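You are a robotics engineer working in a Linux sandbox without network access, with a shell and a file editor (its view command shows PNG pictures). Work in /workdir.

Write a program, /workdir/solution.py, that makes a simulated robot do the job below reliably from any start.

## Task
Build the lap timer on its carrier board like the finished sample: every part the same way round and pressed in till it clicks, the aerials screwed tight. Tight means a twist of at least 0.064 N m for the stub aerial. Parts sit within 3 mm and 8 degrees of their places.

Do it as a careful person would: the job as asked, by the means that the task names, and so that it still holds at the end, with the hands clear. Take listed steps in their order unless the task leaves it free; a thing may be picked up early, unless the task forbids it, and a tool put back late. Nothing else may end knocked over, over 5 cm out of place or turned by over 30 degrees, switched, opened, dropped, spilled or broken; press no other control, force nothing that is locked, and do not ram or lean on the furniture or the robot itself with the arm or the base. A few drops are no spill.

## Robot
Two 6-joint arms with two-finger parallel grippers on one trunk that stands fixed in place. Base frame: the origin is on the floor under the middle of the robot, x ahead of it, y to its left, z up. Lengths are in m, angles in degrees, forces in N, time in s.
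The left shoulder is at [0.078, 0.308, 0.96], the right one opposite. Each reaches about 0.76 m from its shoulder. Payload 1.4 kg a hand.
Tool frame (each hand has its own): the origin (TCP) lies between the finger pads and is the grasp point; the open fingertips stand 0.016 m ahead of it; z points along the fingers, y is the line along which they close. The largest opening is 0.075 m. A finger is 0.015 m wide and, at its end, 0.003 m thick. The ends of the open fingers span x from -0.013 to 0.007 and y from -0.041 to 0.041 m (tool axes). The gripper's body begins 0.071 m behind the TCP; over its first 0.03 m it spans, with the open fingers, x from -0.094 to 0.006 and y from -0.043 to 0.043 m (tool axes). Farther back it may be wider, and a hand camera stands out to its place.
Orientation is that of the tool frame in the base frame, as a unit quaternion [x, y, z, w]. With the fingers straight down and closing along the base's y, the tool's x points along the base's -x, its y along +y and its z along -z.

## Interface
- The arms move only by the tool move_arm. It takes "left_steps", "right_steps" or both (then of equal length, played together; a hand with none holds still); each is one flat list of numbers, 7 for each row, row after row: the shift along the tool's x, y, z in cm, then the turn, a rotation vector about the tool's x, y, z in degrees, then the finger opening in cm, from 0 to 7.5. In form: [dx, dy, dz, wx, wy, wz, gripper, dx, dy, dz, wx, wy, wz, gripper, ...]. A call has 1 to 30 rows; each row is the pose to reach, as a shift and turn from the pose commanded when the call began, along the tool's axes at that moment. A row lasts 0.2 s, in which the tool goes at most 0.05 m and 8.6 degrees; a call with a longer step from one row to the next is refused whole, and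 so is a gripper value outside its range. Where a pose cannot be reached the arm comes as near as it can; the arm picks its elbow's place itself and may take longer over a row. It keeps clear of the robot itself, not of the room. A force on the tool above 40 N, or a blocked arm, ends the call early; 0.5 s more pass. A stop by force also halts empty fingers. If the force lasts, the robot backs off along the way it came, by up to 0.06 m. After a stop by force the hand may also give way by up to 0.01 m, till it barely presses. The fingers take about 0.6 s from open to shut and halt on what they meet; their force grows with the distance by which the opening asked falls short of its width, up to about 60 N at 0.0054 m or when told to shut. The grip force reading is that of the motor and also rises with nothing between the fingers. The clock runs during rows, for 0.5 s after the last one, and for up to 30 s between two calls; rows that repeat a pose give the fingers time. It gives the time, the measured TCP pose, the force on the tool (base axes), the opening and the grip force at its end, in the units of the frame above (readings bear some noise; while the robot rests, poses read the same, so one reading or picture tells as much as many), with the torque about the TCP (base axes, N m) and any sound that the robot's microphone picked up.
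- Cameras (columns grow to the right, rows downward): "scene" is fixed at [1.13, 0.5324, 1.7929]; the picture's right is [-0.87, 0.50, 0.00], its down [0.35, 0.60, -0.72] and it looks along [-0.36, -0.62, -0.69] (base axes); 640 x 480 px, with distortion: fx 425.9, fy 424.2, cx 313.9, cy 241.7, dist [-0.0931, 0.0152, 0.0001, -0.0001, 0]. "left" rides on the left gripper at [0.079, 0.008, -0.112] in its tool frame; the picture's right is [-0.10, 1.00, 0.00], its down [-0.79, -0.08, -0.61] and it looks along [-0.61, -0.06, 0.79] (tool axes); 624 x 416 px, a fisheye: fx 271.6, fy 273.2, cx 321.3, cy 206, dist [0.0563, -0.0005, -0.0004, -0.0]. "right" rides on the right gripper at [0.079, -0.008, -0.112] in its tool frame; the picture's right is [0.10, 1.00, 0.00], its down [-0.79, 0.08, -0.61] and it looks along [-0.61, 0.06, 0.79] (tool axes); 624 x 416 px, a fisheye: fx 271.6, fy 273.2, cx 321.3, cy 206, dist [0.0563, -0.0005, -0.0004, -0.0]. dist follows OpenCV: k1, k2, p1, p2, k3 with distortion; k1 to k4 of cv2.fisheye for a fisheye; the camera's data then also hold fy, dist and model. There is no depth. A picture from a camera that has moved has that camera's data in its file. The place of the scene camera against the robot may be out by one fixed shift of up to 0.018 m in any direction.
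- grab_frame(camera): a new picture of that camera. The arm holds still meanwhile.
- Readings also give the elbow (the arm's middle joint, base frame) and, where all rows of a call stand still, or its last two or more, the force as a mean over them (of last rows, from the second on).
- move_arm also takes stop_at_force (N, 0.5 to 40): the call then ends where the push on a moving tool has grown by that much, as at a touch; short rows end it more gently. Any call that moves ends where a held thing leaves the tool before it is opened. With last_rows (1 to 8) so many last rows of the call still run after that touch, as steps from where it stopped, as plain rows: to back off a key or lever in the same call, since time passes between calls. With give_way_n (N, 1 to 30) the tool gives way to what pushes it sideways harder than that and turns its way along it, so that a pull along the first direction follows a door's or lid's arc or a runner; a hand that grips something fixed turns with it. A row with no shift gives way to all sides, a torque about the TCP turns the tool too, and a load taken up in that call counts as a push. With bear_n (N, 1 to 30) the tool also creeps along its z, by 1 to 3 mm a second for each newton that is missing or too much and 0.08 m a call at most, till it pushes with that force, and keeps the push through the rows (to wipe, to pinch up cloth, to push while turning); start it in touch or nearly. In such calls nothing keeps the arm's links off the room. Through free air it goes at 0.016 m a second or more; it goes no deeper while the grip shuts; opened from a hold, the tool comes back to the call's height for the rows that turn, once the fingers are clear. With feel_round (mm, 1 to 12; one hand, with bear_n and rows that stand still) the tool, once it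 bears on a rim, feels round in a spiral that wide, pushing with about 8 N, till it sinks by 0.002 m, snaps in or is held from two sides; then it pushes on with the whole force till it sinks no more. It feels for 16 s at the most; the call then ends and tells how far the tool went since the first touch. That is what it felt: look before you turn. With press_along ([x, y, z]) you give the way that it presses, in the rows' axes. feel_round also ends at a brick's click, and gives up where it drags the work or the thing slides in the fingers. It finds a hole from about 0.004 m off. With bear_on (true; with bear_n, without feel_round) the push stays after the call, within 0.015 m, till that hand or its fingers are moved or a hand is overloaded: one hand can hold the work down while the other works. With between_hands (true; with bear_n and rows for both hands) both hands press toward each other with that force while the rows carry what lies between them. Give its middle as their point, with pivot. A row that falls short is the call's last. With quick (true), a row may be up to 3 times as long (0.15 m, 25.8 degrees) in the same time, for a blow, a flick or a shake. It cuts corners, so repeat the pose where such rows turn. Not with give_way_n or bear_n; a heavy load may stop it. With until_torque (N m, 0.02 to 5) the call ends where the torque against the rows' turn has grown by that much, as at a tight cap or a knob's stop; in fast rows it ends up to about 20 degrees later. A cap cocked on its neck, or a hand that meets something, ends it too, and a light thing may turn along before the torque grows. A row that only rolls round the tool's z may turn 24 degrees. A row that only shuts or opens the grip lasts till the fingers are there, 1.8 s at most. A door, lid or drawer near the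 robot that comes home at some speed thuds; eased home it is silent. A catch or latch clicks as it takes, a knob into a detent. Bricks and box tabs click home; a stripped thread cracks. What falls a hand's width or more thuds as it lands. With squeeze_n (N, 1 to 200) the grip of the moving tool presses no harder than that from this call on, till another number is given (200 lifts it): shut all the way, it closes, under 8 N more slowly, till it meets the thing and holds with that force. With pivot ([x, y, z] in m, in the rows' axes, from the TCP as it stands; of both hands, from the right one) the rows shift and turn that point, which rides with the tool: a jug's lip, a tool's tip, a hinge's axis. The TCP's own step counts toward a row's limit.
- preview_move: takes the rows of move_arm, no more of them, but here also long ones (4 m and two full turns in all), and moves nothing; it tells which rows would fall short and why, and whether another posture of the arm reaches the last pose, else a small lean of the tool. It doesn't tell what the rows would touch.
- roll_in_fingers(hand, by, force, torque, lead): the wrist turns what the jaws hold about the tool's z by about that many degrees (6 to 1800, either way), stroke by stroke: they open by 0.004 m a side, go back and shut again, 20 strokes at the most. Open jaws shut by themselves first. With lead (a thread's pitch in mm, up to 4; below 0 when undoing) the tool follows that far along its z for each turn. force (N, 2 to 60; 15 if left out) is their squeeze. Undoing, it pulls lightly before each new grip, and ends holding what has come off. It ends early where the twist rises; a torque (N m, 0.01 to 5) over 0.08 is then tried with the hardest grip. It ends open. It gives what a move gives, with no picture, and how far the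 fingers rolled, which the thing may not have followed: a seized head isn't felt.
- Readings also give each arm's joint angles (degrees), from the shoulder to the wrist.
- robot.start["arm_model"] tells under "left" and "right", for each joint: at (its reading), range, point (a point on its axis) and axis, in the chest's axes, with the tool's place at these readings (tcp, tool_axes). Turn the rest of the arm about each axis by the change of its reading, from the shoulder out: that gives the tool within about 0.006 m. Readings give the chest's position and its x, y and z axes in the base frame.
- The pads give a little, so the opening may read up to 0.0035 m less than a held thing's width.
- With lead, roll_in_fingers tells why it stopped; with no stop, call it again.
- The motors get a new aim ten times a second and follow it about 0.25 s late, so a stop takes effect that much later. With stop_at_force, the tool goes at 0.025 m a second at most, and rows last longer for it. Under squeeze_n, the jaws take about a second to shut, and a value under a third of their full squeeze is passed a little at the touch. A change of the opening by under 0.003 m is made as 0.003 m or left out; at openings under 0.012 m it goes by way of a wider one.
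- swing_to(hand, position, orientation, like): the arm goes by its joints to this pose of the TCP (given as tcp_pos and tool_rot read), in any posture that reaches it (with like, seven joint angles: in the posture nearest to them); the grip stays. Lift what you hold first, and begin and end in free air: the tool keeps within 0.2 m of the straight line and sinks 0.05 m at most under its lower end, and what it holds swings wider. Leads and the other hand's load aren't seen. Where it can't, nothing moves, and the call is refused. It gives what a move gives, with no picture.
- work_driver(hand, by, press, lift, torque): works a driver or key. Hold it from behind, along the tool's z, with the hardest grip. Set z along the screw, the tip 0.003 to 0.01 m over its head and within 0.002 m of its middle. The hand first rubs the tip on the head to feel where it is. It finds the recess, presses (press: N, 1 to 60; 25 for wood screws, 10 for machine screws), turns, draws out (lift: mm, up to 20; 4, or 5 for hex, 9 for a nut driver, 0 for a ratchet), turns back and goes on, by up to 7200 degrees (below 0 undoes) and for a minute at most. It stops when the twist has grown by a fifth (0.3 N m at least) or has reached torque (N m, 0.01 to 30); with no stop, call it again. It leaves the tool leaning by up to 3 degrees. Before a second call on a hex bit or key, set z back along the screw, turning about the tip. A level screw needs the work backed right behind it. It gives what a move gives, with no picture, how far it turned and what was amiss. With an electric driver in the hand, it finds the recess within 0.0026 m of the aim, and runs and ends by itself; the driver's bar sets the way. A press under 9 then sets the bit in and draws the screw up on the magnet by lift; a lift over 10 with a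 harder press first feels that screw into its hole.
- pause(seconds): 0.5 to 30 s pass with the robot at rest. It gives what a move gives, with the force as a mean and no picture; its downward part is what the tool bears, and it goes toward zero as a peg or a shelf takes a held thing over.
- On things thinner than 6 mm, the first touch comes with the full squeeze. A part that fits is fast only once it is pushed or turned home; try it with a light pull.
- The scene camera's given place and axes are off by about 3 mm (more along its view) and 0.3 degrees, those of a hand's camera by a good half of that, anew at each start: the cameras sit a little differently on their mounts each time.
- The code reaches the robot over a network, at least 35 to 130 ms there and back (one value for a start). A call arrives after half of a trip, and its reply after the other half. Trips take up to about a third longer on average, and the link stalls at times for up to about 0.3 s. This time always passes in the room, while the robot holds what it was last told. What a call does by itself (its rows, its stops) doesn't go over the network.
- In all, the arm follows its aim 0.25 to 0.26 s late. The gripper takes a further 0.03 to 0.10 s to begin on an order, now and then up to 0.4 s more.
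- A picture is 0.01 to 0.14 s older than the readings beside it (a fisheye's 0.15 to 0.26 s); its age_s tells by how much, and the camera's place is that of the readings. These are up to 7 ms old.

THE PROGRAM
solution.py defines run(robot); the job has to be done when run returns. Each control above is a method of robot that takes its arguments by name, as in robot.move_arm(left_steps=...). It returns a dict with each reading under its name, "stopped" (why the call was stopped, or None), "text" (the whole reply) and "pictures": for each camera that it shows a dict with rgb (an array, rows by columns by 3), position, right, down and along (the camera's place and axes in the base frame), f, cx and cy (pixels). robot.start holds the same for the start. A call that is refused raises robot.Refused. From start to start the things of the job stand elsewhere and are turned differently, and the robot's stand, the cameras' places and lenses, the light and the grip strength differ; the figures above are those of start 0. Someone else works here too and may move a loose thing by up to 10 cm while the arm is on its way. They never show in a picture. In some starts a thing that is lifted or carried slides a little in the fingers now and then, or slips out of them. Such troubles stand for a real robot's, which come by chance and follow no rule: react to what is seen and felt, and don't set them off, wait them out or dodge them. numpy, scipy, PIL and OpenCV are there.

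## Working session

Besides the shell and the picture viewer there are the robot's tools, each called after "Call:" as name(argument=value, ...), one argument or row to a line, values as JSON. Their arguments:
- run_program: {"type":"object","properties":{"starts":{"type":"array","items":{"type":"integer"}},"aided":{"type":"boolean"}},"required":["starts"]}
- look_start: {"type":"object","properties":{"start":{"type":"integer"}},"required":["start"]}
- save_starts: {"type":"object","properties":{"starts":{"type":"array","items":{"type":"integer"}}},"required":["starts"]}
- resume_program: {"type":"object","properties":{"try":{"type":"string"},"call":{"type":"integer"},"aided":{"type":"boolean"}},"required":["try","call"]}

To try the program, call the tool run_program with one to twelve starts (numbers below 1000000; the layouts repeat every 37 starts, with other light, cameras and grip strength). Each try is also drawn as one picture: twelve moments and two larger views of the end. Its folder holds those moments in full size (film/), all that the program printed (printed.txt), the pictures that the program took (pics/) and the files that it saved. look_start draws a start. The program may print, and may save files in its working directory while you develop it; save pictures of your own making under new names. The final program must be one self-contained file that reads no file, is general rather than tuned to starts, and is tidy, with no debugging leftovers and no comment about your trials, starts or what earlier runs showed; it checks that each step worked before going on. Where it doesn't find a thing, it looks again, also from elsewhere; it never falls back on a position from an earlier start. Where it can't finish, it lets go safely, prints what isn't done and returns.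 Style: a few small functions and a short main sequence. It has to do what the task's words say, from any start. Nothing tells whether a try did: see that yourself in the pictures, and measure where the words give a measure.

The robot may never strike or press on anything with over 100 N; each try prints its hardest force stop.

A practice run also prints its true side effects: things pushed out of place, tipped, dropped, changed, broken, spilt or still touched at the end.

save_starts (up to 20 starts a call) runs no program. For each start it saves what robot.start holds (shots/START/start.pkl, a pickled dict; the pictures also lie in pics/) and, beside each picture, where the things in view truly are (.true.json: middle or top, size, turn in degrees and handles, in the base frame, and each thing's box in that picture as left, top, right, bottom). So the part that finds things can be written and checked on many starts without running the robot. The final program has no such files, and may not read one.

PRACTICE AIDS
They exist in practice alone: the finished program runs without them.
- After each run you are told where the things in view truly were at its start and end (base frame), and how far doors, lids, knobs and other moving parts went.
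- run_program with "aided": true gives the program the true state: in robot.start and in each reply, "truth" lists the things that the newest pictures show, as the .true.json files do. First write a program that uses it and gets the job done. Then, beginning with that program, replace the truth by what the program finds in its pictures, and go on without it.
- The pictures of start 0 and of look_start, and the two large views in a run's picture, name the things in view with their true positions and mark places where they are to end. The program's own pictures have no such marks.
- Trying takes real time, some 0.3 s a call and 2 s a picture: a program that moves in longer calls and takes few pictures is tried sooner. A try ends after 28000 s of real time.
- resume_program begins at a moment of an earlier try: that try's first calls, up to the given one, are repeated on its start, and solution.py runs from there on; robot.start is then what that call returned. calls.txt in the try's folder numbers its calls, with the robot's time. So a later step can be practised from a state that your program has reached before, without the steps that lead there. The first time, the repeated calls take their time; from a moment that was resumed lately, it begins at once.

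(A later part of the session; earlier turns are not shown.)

```bash
cd /workdir; cat src/g_bench.py; sed -n 1,200p src/h_job.py
```

```text
# ---------------------------------------------------------------- keeping track of the bench

RIGHT_STATIONS = ((-10, -170), (-90, -90), (-90, -230), (-90, -370), (-70, -510))
LEFT_STATIONS = ((-110, 30), (-90, 160), (-80, 280), (10, 230))
ALL_STATIONS = [(x, y) for x in (-110, 10) for y in range(-545, 380, 115)]
ANGLES = (((0, 20, -20), -10), ((40, 25), 10), ((-40, -25), 10), ((0, 20, -20), 30))  # yaws and least pitch of a look


class Bench:
    """What the robot knows of the loose parts, the fitted ones and all that stands about."""

    def __init__(self, rig):
        self.rig, self.loose, self.fitted = rig, [], []
        self.mat, self.tray, self.carrier = MAT, TRAY, np.eye(4)  # fitted parts' poses are given on the carrier
        self.failures = []  # hand poses with which a step went wrong
        self.missed = []  # parts that were not where they seemed to be
        self.furniture = self.ground = height_map([TABLE, LEDGE, *FIXTURES])

    def board(self):
        return CARRIER + [solid for part in self.fitted for solid in part.solids]

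    def update(self):
        """Renews the heights of what is fixed and of the room that a travelling hand must keep."""
        self.ground = height_map(self.mat + self.tray + moved(self.carrier, self.board()), self.furniture)
        heights = height_map([solid for part in self.loose for solid in part.solids], self.ground)
        self.rig.skyline = cv2.dilate(heights.clip(22), np.ones((51, 51))) + 20

    def seats_left(self, kind):
        return len(kind.seats) - sum(part.kind is kind for part in self.fitted)

    def loose_of(self, kind):
        return [part for part in self.loose if part.kind is kind]

    def failures_at(self, part):
        return sum(norm(origin(hand) - part.middle) < 35 for hand in self.failures)

    def lies_level(self, part):
        return support(self.ground, part)[1] < .5 and (part.kind.symmetry > 1 or part.pose[2, 2] > .5)

    def look(self, arm, held=()):
        """A picture, placed by the carrier where that is near. Follows the carrier if it has slid."""
        view = arm.look()
        read, others = view.camera, [(part.kind.solids, inv(self.carrier) @ part.pose) for part in held]
        distance = norm((origin(view.tool) - origin(self.carrier))[:2] / [1.3, 1])
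        for reaches in ((16,), (45, 12))[:int(distance < 180) + int(distance < 110)]:
            view.camera = inv(self.carrier) @ read
            view.information = register(view, self.board(), others, reaches)
            if view.information is not None:
                x, y, _, _, _, yaw = gap(np.eye(4), read @ inv(view.camera))
                slid = gap(self.carrier, at(x, y) @ turn('z', yaw))
                if distance < 110 and norm(slid * [1, 1, 0, 0, 0, 2]) > 8:
                    self.carrier = at(x, y) @ turn('z', yaw)
                view.camera = self.carrier @ view.camera
                return view
        view.camera = read
        return view

    def look_at(self, arm, point, distance, angle=0):
        self.rig.use(arm)
        arm.opening = 75
        arm.travel(arm.viewpoint(point, distance, *ANGLES[angle % len(ANGLES)]))
        return self.look(arm)

    def scan(self, view, centre, radius):
        """Renews the loose parts round a point from a picture. Gives those that it shows."""
        self.update()
        found = Scan(self, view).parts([kind for kind in KINDS if self.seats_left(kind)], centre, radius)
        for known, doubted in ((self.fitted, 2), (self.missed, .5 * (radius > 60))):
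            found = [new for new in found if new.quality > doubted
                     or all(part.kind is not new.kind or norm(part.middle - new.middle) > 20 for part in known)]
        found = [part for part in found if view.shows(part.solids)]
        self.loose = found + [old for old in self.loose if all(norm(old.middle - new.middle) > 13 for new in found)
                              and not (norm((old.middle - centre)[:2]) < radius - 12 and view.shows(old.solids))]
        self.update()
        return found

    def survey(self, arm):
        """Looks over the arm's half of the bench."""
        points = [np.array([x, y, 0.]) for x, y in (LEFT_STATIONS if arm.side > 0 else RIGHT_STATIONS)]
        views = [self.look_at(arm, point, 250) for point in points]
        for view in views:
            if view.information is None:
                view.information = register(view, SAMPLE, doubt=10)
            if view.information is not None:
                self.rig.learn(arm, view, view.information)
        if arm.side > 0:
            self.tray = placed_as_seen(views[1:], TRAY)
        else:
            self.mat = placed_as_seen(views[1:], MAT)
        for view, point in zip(views, points):
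            self.scan(view, point, 125)

    def search(self, kind, angle):
        """Looks all over the bench till a part of this kind turns up; first where one is likeliest."""
        lost = [part.middle[:2] for part in self.missed if part.kind is kind] or [np.array([-100, 250])]
        surplus = [part for part in self.loose if len(self.loose_of(part.kind)) > self.seats_left(part.kind)]
        looks = [(*part.middle[:2], 170, 60) for part in sorted(surplus, key=lambda part: part.quality)]
        looks += [(*point, 240, 125) for point in sorted(ALL_STATIONS, key=lambda point: norm(point - lost[-1]))]
        for x, y, distance, radius in looks:
            point = np.array([x, y, 0.])
            self.scan(self.look_at(self.rig.arm_near(point), point, distance, angle), point, radius)
            if self.loose_of(kind):
                return
        raise Missing('no loose %s was found' % kind.name)

    def spot(self, part, arm, angle):
        """The part as a close look shows it now. If it has gone, a wider look follows."""
        centre, angle = part.middle, 3 - angle if part.kind is BUZZER else angle
        found = [new for new in self.scan(self.look_at(arm, centre, 170, angle), centre, 60) if new.kind is part.kind]
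        if found:
            return min(found, key=lambda new: norm(new.middle - centre))
        self.loose = [other for other in self.loose if other is not part]
        self.scan(self.look_at(arm, centre, 250, angle + 1), centre, 125)
        self.missed.append(part)
        raise Trouble('the %s is not where it was' % part.kind.name)

    def locate(self, view, part, guess, prior, reach):
        """Fits a part to a picture near its last pose. Gives how well it matches, and the pose."""
        near = [(other.kind.solids, other.pose) for other in self.loose
                if other is not part and 13 < norm(other.middle - part.middle) < 70]
        things = [(self.board(), self.carrier), *near]
        scenery = things + [([TABLE, LEDGE, BIN, *self.mat, *self.tray], np.eye(4))]
        fits = [(*likeness(view, solids, part.pose, scenery, reach), solids) for solids in (part.kind.solids, *part.kind.guises)]
        _, pose, solids = max(fits, key=lambda fit: fit[0])
        pose, spin = align(view, solids, pose, guess, prior, things)[0], np.eye(4)
        if part.kind is BUZZER:  # only its small plug shows its turn
            spin = max(turn('z', np.arange(-45, 45, 5)), key=lambda spin: likeness(view, solids, pose @ spin, scenery)[0])
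            solids, prior = moved(spin, solids), inv(inv(prior) + np.diag([0, 0, 0, 0, 0, 100]))
            pose = align(view, solids, pose, guess, prior, things, (1.3, .9, .9, .9))[0]
        return likeness(view, solids, pose, scenery)[0], pose @ spin

    def refine(self, view, part, reach):
        """Fits a loose part to a picture, as far as the ground leaves it free. Gives how well it matches."""
        height = .7 + support(self.ground, part)[1] * .4
        tilt, axes = .7 if self.lies_level(part) else 5, inv(part.pose) @ at(*part.middle)
        match, part.pose = self.locate(view, part, part.pose, spread(4, 4, height, tilt, tilt, 10, pose=axes), reach)
        return match


# ---------------------------------------------------------------- taking parts and fitting them

SQUEEZE = 60
TOUCH, BEAR, DRAG = 2.5, 6, 4.2  # N: to rest a part on its socket, to keep it down, to slide it
SHORT = 2.5  # how far short of its socket a part is set down before it is slid there
DITHER = (0, 1, -1, 0)  # try by try: what the camera judges least well is varied
THREAD, TIGHT = 1460, .09  # the turn that runs an aerial down to its stop, and the twist in N m that proves it tight


class Hold:
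    """A part on its way in a hand."""

    def __init__(self, bench, arm, part, grasp):
        self.bench, self.arm, self.part, self.grasp = bench, arm, part, grasp
        self.kind, self.planned, self.home = part.kind, grasp.pose, part.pose
        self.drift = np.eye(4)  # from the pictures' frame to that of the arm's readings

    def reach(self):
        """Brings the open fingers round the part, by a last look from just over it."""
        arm, part, grasp = self.arm, self.part, self.grasp
        self.bench.rig.use(arm)
        arm.opening = grasp.width + PLAY
        arm.hover(at(z=26) @ part.pose @ grasp.pose)
        view = self.bench.look(arm)
        if self.bench.refine(view, part, 10) < .4:
            if not self.bench.failures_at(part):
                raise Trouble('the %s does not lie as it did' % self.kind.name)
            part.pose = self.home  # it was found here twice, and just shows badly from this side
        self.planned = grasp.pose = turn('z', -gap(self.home, part.pose)[5] * self.kind.round) @ grasp.pose
        hand = arm.pose @ inv(view.tool) @ part.pose @ grasp.pose
        miss = arm.lower(hand, 26)
        if 2 < np.abs(miss).max() < 5:
            miss = arm.lower(hand, 26)
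        if np.abs(miss).max() > 5:
            raise Trouble('the hand did not get down to the %s' % self.kind.name)
        grasp.pose = grasp.pose @ at(*-(miss @ hand[:3, :3]) * [1, 0, 1])

    def take(self):
        self.reach()
        self.arm.grip(0, squeeze_n=SQUEEZE)
        self.check_grip()
        if not self.comes_free():
            raise Trouble('the %s does not come up' % self.kind.name)
        self.bench.loose.remove(self.part)
        self.arm.load, self.bench.rig.heard = put(inv(self.grasp.pose), corners(self.kind.solids)), ''
        self.arm.lift(22)
        self.sight(depth_trust=.5, spin_trust=self.kind is BUZZER)

    def drag(self, way):
        """Drags the part along a level way with the shut fingertips on its top."""
        self.reach()
        hand, tip = self.arm.pose, put(self.arm.pose, [0, 0, FINGER[0, 0]])
        force = DRAG * (way / norm(way) / 3 - UP)
        commands = [self.arm.pushing(at(*shift) @ hand, tip + shift, force) for shift in np.linspace(0 * way, way, 5)]
        self.arm.sweep([*commands, self.arm.solve(at(*way) @ hand)], [3] + [5] * 4 + [3])
        self.part.pose = at(*way) @ self.part.pose

    def check_grip(self):
        if not -3.6 < self.arm.width - self.grasp.width < 1.5:
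            raise Trouble('the hand does not hold the %s squarely' % self.kind.name)

    def comes_free(self):
        """Eases off and pulls lightly. Tells whether the hand rose."""
        self.arm.play(self.arm.joints, 10, rest=0)
        start = self.arm.pose
        self.arm.go(at(z=13) @ start, stride=6, rest=0)
        return self.arm.pose[2, 3] - start[2, 3] > 4

    def find(self, view):
        """Fits the part in the fingers to a picture; more freely if it seems to have slid."""
        expected, pads = view.tool @ inv(self.grasp.pose), self.grasp.pose @ at(z=12)
        self.part.pose = expected
        match, seen = self.bench.locate(view, self.part, expected, spread(2, .7, 2, 1, 3, 1, pose=pads), 6)
        hard_to_see = self.kind is START_CAP and view.information is not None  # green on green
        for tilt in (0, 12, -12) if match < .6 and not hard_to_see else ():
            self.part.pose = guess = expected @ pads @ turn('y', tilt) @ inv(pads)
            other = self.bench.locate(view, self.part, guess, spread(5, .7, 5, 1, 8, 1, pose=pads), 18)
            match, seen = other if other[0] > max(match + .1, .5) else (match, seen)
        return match, seen

    def sight(self, resting=None, depth_trust=.15, spin_trust=0):
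        """Measures the part in the fingers. Gives how the arm's readings stand against the picture.

        A picture tells little of the part's distance; the height of the pose in which it is resting tells more.
        """
        arm, part = self.arm, self.part
        self.check_grip()
        part.pose = arm.pose @ inv(self.grasp.pose)
        view = self.bench.look(arm, [part])
        expected, (match, seen) = view.tool @ inv(self.grasp.pose), self.find(view)
        if match < .25:
            raise Trouble('the %s has shifted in the fingers' % self.kind.name)
        spin = gap(expected, seen)[5] * (self.kind is BUZZER)
        axes = facing(view.camera, put(expected, [0, 0, self.kind.size[2] / 2]))
        change = gap(axes, seen @ turn('z', -spin) @ inv(expected) @ axes)
        change *= np.where(abs(change) > 5, 1, [1, 1, depth_trust, .5, .5, .5])
        change[2:] *= np.clip((match - .3) / .3, 0, 1)
        if resting is not None and view.information is not None:
            height = np.clip(resting[2, 3], seen[2, 3] - 1.3, seen[2, 3] + 1.8)
            too_low = height - (axes @ step(change) @ inv(axes) @ expected)[2, 3]
            change[2] += too_low * (abs(too_low) < 4) * axes[2, 2] / (axes[2, 2] ** 2 + .06)
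        part.pose = axes @ step(change) @ inv(axes) @ expected @ turn('z', spin * spin_trust)
        self.grasp.pose, self.planned = inv(part.pose) @ view.tool, turn('z', -spin * spin_trust) @ self.planned
        return arm.pose @ inv(view.tool)

    def rough_grasp(self):
        """The grasp to plan with: the planned one unless the part lies quite otherwise in the fingers."""
        return self.planned if norm(gap(self.planned, self.grasp.pose) / [4, 4, 4, 8, 8, 8]) < 1 else self.grasp.pose

    def hand(self, pose):
        return self.drift @ pose @ self.grasp.pose

    def let_go(self):
        self.arm.grip(self.arm.opening or min(self.arm.width + PLAY, 75))
        self.arm.load = np.zeros((0, 3))
        self.arm.lift(20, 10)
        self.arm.rise()

    def set_down(self, planner):
        """Lays the part on the best free spot, or else back where it was."""
        pose = planner.best_stage(self.arm, self.rough_grasp(), self.grasp.width)
        if pose is None:
            self.grasp.pose, pose = self.planned, planner.best_stage(self.arm, self.planned, self.grasp.width)
        self.drift, self.part.pose = np.eye(4), self.home if pose is None else pose
        self.arm.hover(at(z=9) @ self.hand(self.part.pose))
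        self.arm.lower(at(z=-5) @ self.hand(self.part.pose), 16, True)
        self.let_go()
        self.bench.loose.append(self.part)

    def abandon(self, planner):
        """Frees the hand after a mishap, and notes where to look for the part."""
        arm, part = self.arm, self.part
        if part not in self.bench.loose:
            for _ in range(3):
                with suppress(Trouble):
                    if arm.width > 3 and self.comes_free():
                        return self.set_down(planner)
            tips = put(arm.pose, [0, 0, 12])
            part.pose = at(*tips[:2], max(height_at(self.bench.ground, tips), BENCH)) @ rests(self.kind)[0]
            self.bench.loose.append(part)
        self.let_go()


class Fitting:
    """A held part's way into its seat. The soft arm is steered by the forces that it is to put on the part's foot."""

    def __init__(self, hold, seat, terrain):
        self.hold, self.arm, self.kind, self.seat, self.terrain = hold, hold.arm, hold.kind, seat, terrain
        self.hollow, self.twist = min(self.kind.lean) < 0, 0
        points = corners(moved(seat, self.kind.solids))
        foot = points[points[:, 2] < points[:, 2].min() + .2]
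        self.centre = (foot.min(0) + foot.max(0)) / 2
        self.foot = (foot - self.centre) * (.3 if self.hollow else 1)
        self.across = facing(seat @ hold.grasp.pose @ self.arm.mount(self.arm.errors), self.centre)[:3, 0]
        self.away = np.cross(UP, self.across)

    def pose(self, shift=0, lean=np.zeros(3), twist=0.0):
        """The part at the socket's mouth, leant along a level vector so that its lowest edge is at the rim."""
        attitude = step(np.r_[0, 0, 0, np.cross(UP, lean)]) @ turn('z', twist + self.twist)
        place = self.centre + shift + UP * (self.kind.rim - put(attitude, self.foot)[:, 2].min())
        return self.hold.bench.carrier @ at(*place) @ attitude @ at(*-self.centre) @ self.seat

    def pushing(self, pose, force):
        return self.arm.pushing(self.hold.hand(pose), put(self.hold.drift @ pose @ inv(self.seat), self.centre), force)

    def offset(self, pose):
        """How far a pose of the part is beside its seat, over it and tilted."""
        change = gap(self.hold.bench.carrier @ at(*self.centre), pose @ inv(self.seat) @ at(*self.centre))
        return np.array([norm(change[:2]), change[2], norm(change[3:5])])

    def sits(self, pose):
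        """Tells whether the part is in its socket or on its stud, if only just."""
        return (self.offset(pose) < [5, self.kind.rim * .7, 8]).all()

    def clicked(self):
        return 'snap' in self.arm.rig.heard or 'click' in self.arm.rig.heard

    def hindrance(self, poses):
        """What speaks against the hand's poses with the part in these."""
        hands = np.array(poses) @ self.hold.grasp.pose
        return self.terrain.cost(hands, self.hold.grasp.width).clip(0, 80) + (6 - self.arm.slack(hands)).clip(0) ** 2

    def ways_in(self):
        """The pairs of level ways along which the part can be slid into its socket, the best first."""
        signs = [np.c_[[a, b]] for a in (1, -1) for b in (1, -1)]
        pairs = [sign * self.away for sign in signs[::3]] if self.hollow else [sign * np.eye(3)[:2] for sign in signs]
        pairs = [ways * np.c_[np.not_equal(self.kind.lean, 0)] for ways in pairs]
        costs = self.hindrance([self.pose(-SHORT * ways.sum(0), self.kind.lean @ ways) for ways in pairs])
        return [pairs[i] for i in np.argsort(costs) if costs[i] < costs.min() + 8]

    def gauge(self, ways):
        """Takes the part's measure over the socket and, resting on the rim, beside it."""
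        hold, aside = self.hold, self.across * np.copysign(SHORT, self.across @ ways.sum(0))
        self.arm.hover(at(z=5) @ hold.hand(self.pose(aside, self.kind.lean @ ways)))
        hold.drift = hold.sight()
        if self.hindrance([self.pose(-UP * self.kind.rim / 2)])[0] >= 80:
            raise Trouble('the %s cannot go in as it is held' % self.kind.name)
        if self.kind is not CELL:
            beside = self.pose(aside, self.kind.lean @ ways)
            self.arm.lower(hold.hand(beside), 8, True)
```

```bash
cd /workdir; sed -n 200,460p src/h_job.py
```

```text
            self.arm.lower(hold.hand(beside), 8, True)
            self.arm.play(self.pushing(beside, -TOUCH * UP), 4)
            hold.sight(beside)
            self.arm.play(self.arm.joints, 10, rest=0)
            self.arm.go(at(z=6) @ self.arm.pose, stride=6, rest=0)

    def hook(self, ways, aim):
        """Sets the dipped edge into the socket, slides it to one wall and along that to the next, and rights the part."""
        short, lean, along_wall = ways * (1 if self.hollow else SHORT), self.kind.lean @ ways, ways[1] + ways[0] / 3
        moves = [(self.pose(aim - short.sum(0), lean), 0), (self.pose(aim - short[1], lean), ways[0]),
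                 (self.pose(aim, lean), along_wall / norm(along_wall))]
        wiggle = 4 if self.kind is BUZZER else 1.5
        moves += [(self.pose(aim, lean * share, twist * wiggle), ways.sum(0) * share / 4)
                  for share, twist in ((.7, 0), (.35, 0), (0, 1), (0, -1), (0, 0))]
        self.arm.lower(self.hold.hand(moves[0][0]), 8, True)
        self.arm.sweep([self.pushing(pose, DRAG * way - BEAR * UP) for pose, way in moves], (6, 6, 6, 3, 2, 2, 3, 2))

    def enter(self, attempt):
        """Brings the part into the mouth of its socket, each time in another way."""
        pairs, self.twist = self.ways_in(), 4 * DITHER[attempt] * (self.kind is BUZZER)
        ways = pairs[attempt % len(pairs)]
        self.gauge(ways)
        self.hook(ways, self.away * (.8 * self.hollow + 1.8 * DITHER[attempt] * np.sign(ways.sum(0) @ self.away)))

    def press(self, force, rocking):
        """Presses ever harder, rocking the part by so many degrees, and eases off. Tells whether it has clicked."""
        home, count = -UP * self.kind.rim, 20 if rocking else 9
        leans = turn('z', np.arange(count) * 36)[:, :3, 0] * rocking
        forces = np.linspace(BEAR + 2 * rocking, force, count)
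        commands = [self.pushing(self.pose(home, lean), -push * UP) for lean, push in zip(leans, forces)]
        self.arm.sweep([*commands, self.pushing(self.pose(home), 0 * UP)], [2] + [1] * (count - 1) + [6])
        return self.clicked()

    def plug(self):
        """Presses the part in. Tells whether it clicked; if not, it sits in its socket."""
        hold = self.hold
        for attempt in range(len(DITHER)):
            self.enter(attempt)
            beside, over, _ = self.offset(inv(hold.drift) @ self.arm.pose @ inv(hold.grasp.pose))
            if beside < 5 and over < self.kind.rim + 1.5 and (self.press(21, 0) or self.press(28, 3)):
                return True
            hold.sight(depth_trust=.6)
            if self.sits(hold.part.pose) or not hold.comes_free():
                return self.clicked()
        raise Trouble('the %s did not go into its socket' % self.kind.name)

    def start_thread(self):
        """Sets the aerial on its stud and gives it a first turn."""
        hold = self.hold
        for attempt in range(len(DITHER)):
            self.enter(attempt)
            hold.drift = hold.sight()
            if self.sits(hold.part.pose):
                costs = self.hindrance([self.pose(-UP * 3, twist=-angle) for angle in range(30, 140, 5)])
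                self.stroke(25 + 5 * np.argmax(np.r_[costs, np.inf] > 14), 4, squeeze_n=22)
                return False
            hold.comes_free()
        raise Trouble('the aerial did not go onto its stud')

    def stroke(self, angle, force, **options):
        """Turns the aerial clockwise while bearing on it, and eases off. Leads the carrier back if it has crept."""
        arm, start, shares = self.arm, self.arm.pose, np.linspace(0, 1, 13)
        stud = put(self.hold.drift @ self.hold.bench.carrier, self.centre)
        homeward = np.clip((self.centre - stud) * [.3, .3, 0], -2, 2)
        hands = at(*np.outer(homeward, shares)) @ at(*stud) @ turn('z', -angle * shares) @ at(*-stud) @ start
        arm.follow(np.array([arm.pushing(hand, stud, -force * UP) for hand in hands]), rest=0, **options)
        if not arm.stopped:
            arm.play(arm.solve(hands[-1]), 30, rest=0)
        self.hold.part.turned -= gap(np.eye(4), arm.pose @ inv(start))[5]


class Fastening(Fitting):
    """The work on a part that sits on its seat and is not yet fast."""

    def sight_carrier(self):
        view = self.hold.bench.look(self.arm)
        if view.information is not None:
            self.hold.drift = self.arm.pose @ inv(view.tool)
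        return view.information is not None

    def hand(self, twist=0):
        return self.hold.hand(self.pose(-UP * self.kind.rim / 2, twist=twist))

    def approach(self, opening):
        arm = self.arm
        arm.rig.use(arm)
        arm.opening, arm.rig.heard = opening, ''
        arm.hover(at(z=26) @ self.hand())
        if not self.sight_carrier():
            raise Trouble('the carrier does not show from over the %s' % self.kind.name)
        arm.lower(self.hand(), 26, True)

    def push_home(self):
        """Presses on the part's top with the shut fingertips. Tells whether it clicked."""
        hand = fingertips(frame((self.seat @ self.hold.grasp.pose)[:3, :3], (0, 0, 0)))
        self.hold.grasp.pose = inv(self.seat) @ at(*self.centre[:2], corners(self.hold.part.solids)[:, 2].max()) @ hand
        self.approach(0)
        return self.press(30, 0)

    def screw(self, angle):
        """Screws the aerial on, stroke by stroke. Tells whether it stood the twist that makes it tight."""
        arm, part, opening = self.arm, self.hold.part, self.hold.grasp.width + PLAY + 3
        self.approach(opening)
        for _ in range(int(max(THREAD - part.turned, 0) + 720) // angle):
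            before, down = part.turned, part.turned > THREAD
            arm.grip(0, squeeze_n=40 if down else 22, rest=0)
            self.hold.check_grip()
            self.sight_carrier()
            self.stroke(angle, 1 if down else 4, **dict(swing=4, until_torque=TIGHT) if down else {})
            if arm.stopped and not (down and 'torque' in arm.stopped):
                return False
            if arm.stopped and part.turned - before < 25:  # later in a stroke the joints' friction may stop it
                return True
            arm.grip(opening, rest=0)
            arm.follow(arm.solve(np.array([self.hand(twist) for twist in np.linspace(-angle, 0, 13)])), rest=0)
        return False

    def review(self):
        """Looks whether the part still sits on its seat. If not, it counts as loose again."""
        bench, part = self.hold.bench, self.hold.part
        view = bench.look_at(self.arm, put(bench.carrier, part.middle), 170, 3)
        seen = Part(self.kind, self.pose(-UP * self.kind.rim / 2))
        bench.fitted.remove(part)
        match, seen.pose = bench.locate(view, seen, seen.pose, spread(1.5, 1.5, 3, 5, 5, 5), 8)
        if match > .4 and self.sits(seen.pose):
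            bench.fitted.append(part)
        else:
            bench.loose.append(seen)
        bench.update()


# ---------------------------------------------------------------- the job

# Parts at the back come first, while the hand still has room there.
ORDER = [(FUSE, 0), (BUZZER, 0), *[(kind, row) for kind in (AERIAL, RECEIVER) for row in (1, 2, 0, 3)],
         *[(kind, 0) for kind in (POWER, DISPLAY, PROCESSOR, LOGGER, CELL)], (CELL, 1), (START_CAP, 0), (STOP_CAP, 0), (KNOB, 0)]
PATIENCE = 6500  # seconds after which nothing new is begun


def choose(bench, kind, seat):
    """The loose part of this kind that is easiest to bring to the seat, and the arm to look at it with."""
    plans = [(part, *Planner(bench, kind, seat, [part]).first_step(part)) for part in bench.loose_of(kind)]
    part, arm, grasp, _ = min(plans, key=lambda plan: min(plan[2].cost, 200) - 8 * min(plan[0].quality, .6))
    return part, arm if grasp.cost < np.inf else bench.rig.arm_near(part.middle)


def in_the_way(bench, part, seat, cost):
    """A loose part that has to be cleared away before this one can go to the seat, if any."""
    for other in bench.loose:
        from_part, from_seat = (norm((other.middle - point)[:2]) for point in (part.middle, origin(seat)))
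        if other is not part and (from_seat < 25 or cost > BLOCKED and min(from_part, from_seat) < 80):
            if from_seat < 25 or Planner(bench, part.kind, seat, [part, other]).first_step(part)[1].cost < cost - 15:
                return other


def drag_clear(bench, planner, part, cost):
    """Drags a part aside if that makes it much easier to take than it is at this cost. Tells whether it did."""
    way, onward = planner.best_way(part) if cost > AWKWARD else (None, 0)
    if onward + AWKWARD >= cost:
        return False
    arm, grasp = planner.best_drag(part, way)
    hold = Hold(bench, arm, part, grasp)
    try:
        hold.drag(way)
    finally:
        hold.let_go()
    return True


def carry(bench, planner, part, seat, may_drag):
    """Takes a part and fits it or lays it down on its way. Tells whether it is fast on its seat now."""
    arm, grasp, fits = planner.first_step(part)
    if (may_drag or grasp.cost == np.inf) and drag_clear(bench, planner, part, grasp.cost + 10 * bench.failures_at(part) ** 2):
        raise Trouble('the %s lay badly and was dragged aside' % part.kind.name)
    hold, hand = Hold(bench, arm, part, grasp), part.pose @ grasp.pose
    try:
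        hold.take()
        twin = planner.best_seat(arm, hold.rough_grasp(), grasp.width) if fits else None
        if twin is None:
            hold.set_down(planner)
            return False
        fitting, hand = Fitting(hold, seat @ twin, planner.at_seat), seat @ twin @ grasp.pose
        fast = fitting.start_thread() if part.kind is AERIAL else fitting.plug()
    except Exception:
        bench.failures.append(hand)
        hold.abandon(planner)
        raise
    bench.fitted.append(Part(part.kind, seat @ twin, fast, part.turned))
    bench.update()
    hold.let_go()
    bench.fitted[-1].quality = fast = fast or part.kind is not AERIAL and fitting.clicked()
    return fast


def fasten(bench, part):
    """Screws on or pushes home a part that sits on its seat. Tells whether it is fast now."""
    planner = Planner(bench, part.kind, bench.carrier @ part.pose, [])
    arm, grasp, angle = planner.best_swing()
    work, hand = Fastening(Hold(bench, arm, part, grasp), part.pose, planner.at_seat), planner.seat @ grasp.pose
    try:
        part.quality = work.screw(max(angle, 15)) if part.kind is AERIAL else work.push_home()
    finally:
        work.hold.let_go()
        if not part.quality:
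            bench.failures.append(hand)
            work.review()
    return part.quality


def advance(bench, kind, seat, angle):
    """Makes one move toward filling a seat. Tells whether a part is fast on it now."""
    for part in bench.fitted:
        if np.allclose(origin(part.pose), origin(seat)):
            return part.quality or fasten(bench, part)
    if not bench.loose_of(kind):
        bench.search(kind, angle)
    part = bench.spot(*choose(bench, kind, bench.carrier @ seat), angle)
    planner = Planner(bench, kind, bench.carrier @ seat, [part])
    arm, grasp, _ = planner.first_step(part)
    other = in_the_way(bench, part, planner.seat, grasp.cost)
    if other:
        part, reserved = bench.spot(other, bench.rig.arm_near(other.middle), angle), grow(height_map(part.solids), 70) > -100
        planner = Planner(bench, part.kind, None, [part], reserved)
    return carry(bench, planner, part, seat, angle % 3 != 2)


def install(bench, kind, seat, angle):
    """Fills a seat, looking from another side after each mishap. Tells whether that worked."""
    for _ in range(14):
        if bench.rig.time > PATIENCE:
            break
        try:
            if advance(bench, kind, seat, angle):
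                return True
        except Missing as trouble:
            print(trouble)
            break
        except Exception as trouble:
            print(trouble)
            angle += 1
    return False


def run(robot):
    bench, todo = Bench(Rig(robot)), list(ORDER)
    try:
        for arm in bench.rig.arms:
            bench.rig.calibrate(arm)
            bench.survey(arm)
        for angle in range(3):
            bench.missed.clear()
            for kind, row in list(todo):
                if (kind is not LOGGER or (PROCESSOR, 0) not in todo) and install(bench, kind, kind.seats[row], angle):
                    todo.remove((kind, row))
        for arm in bench.rig.arms:
            arm.park()
    except Trouble as trouble:
        print(trouble)
    print('Not done: ' + ', '.join(kind.name for kind, _ in todo) if todo else 'The lap timer is built.')
```

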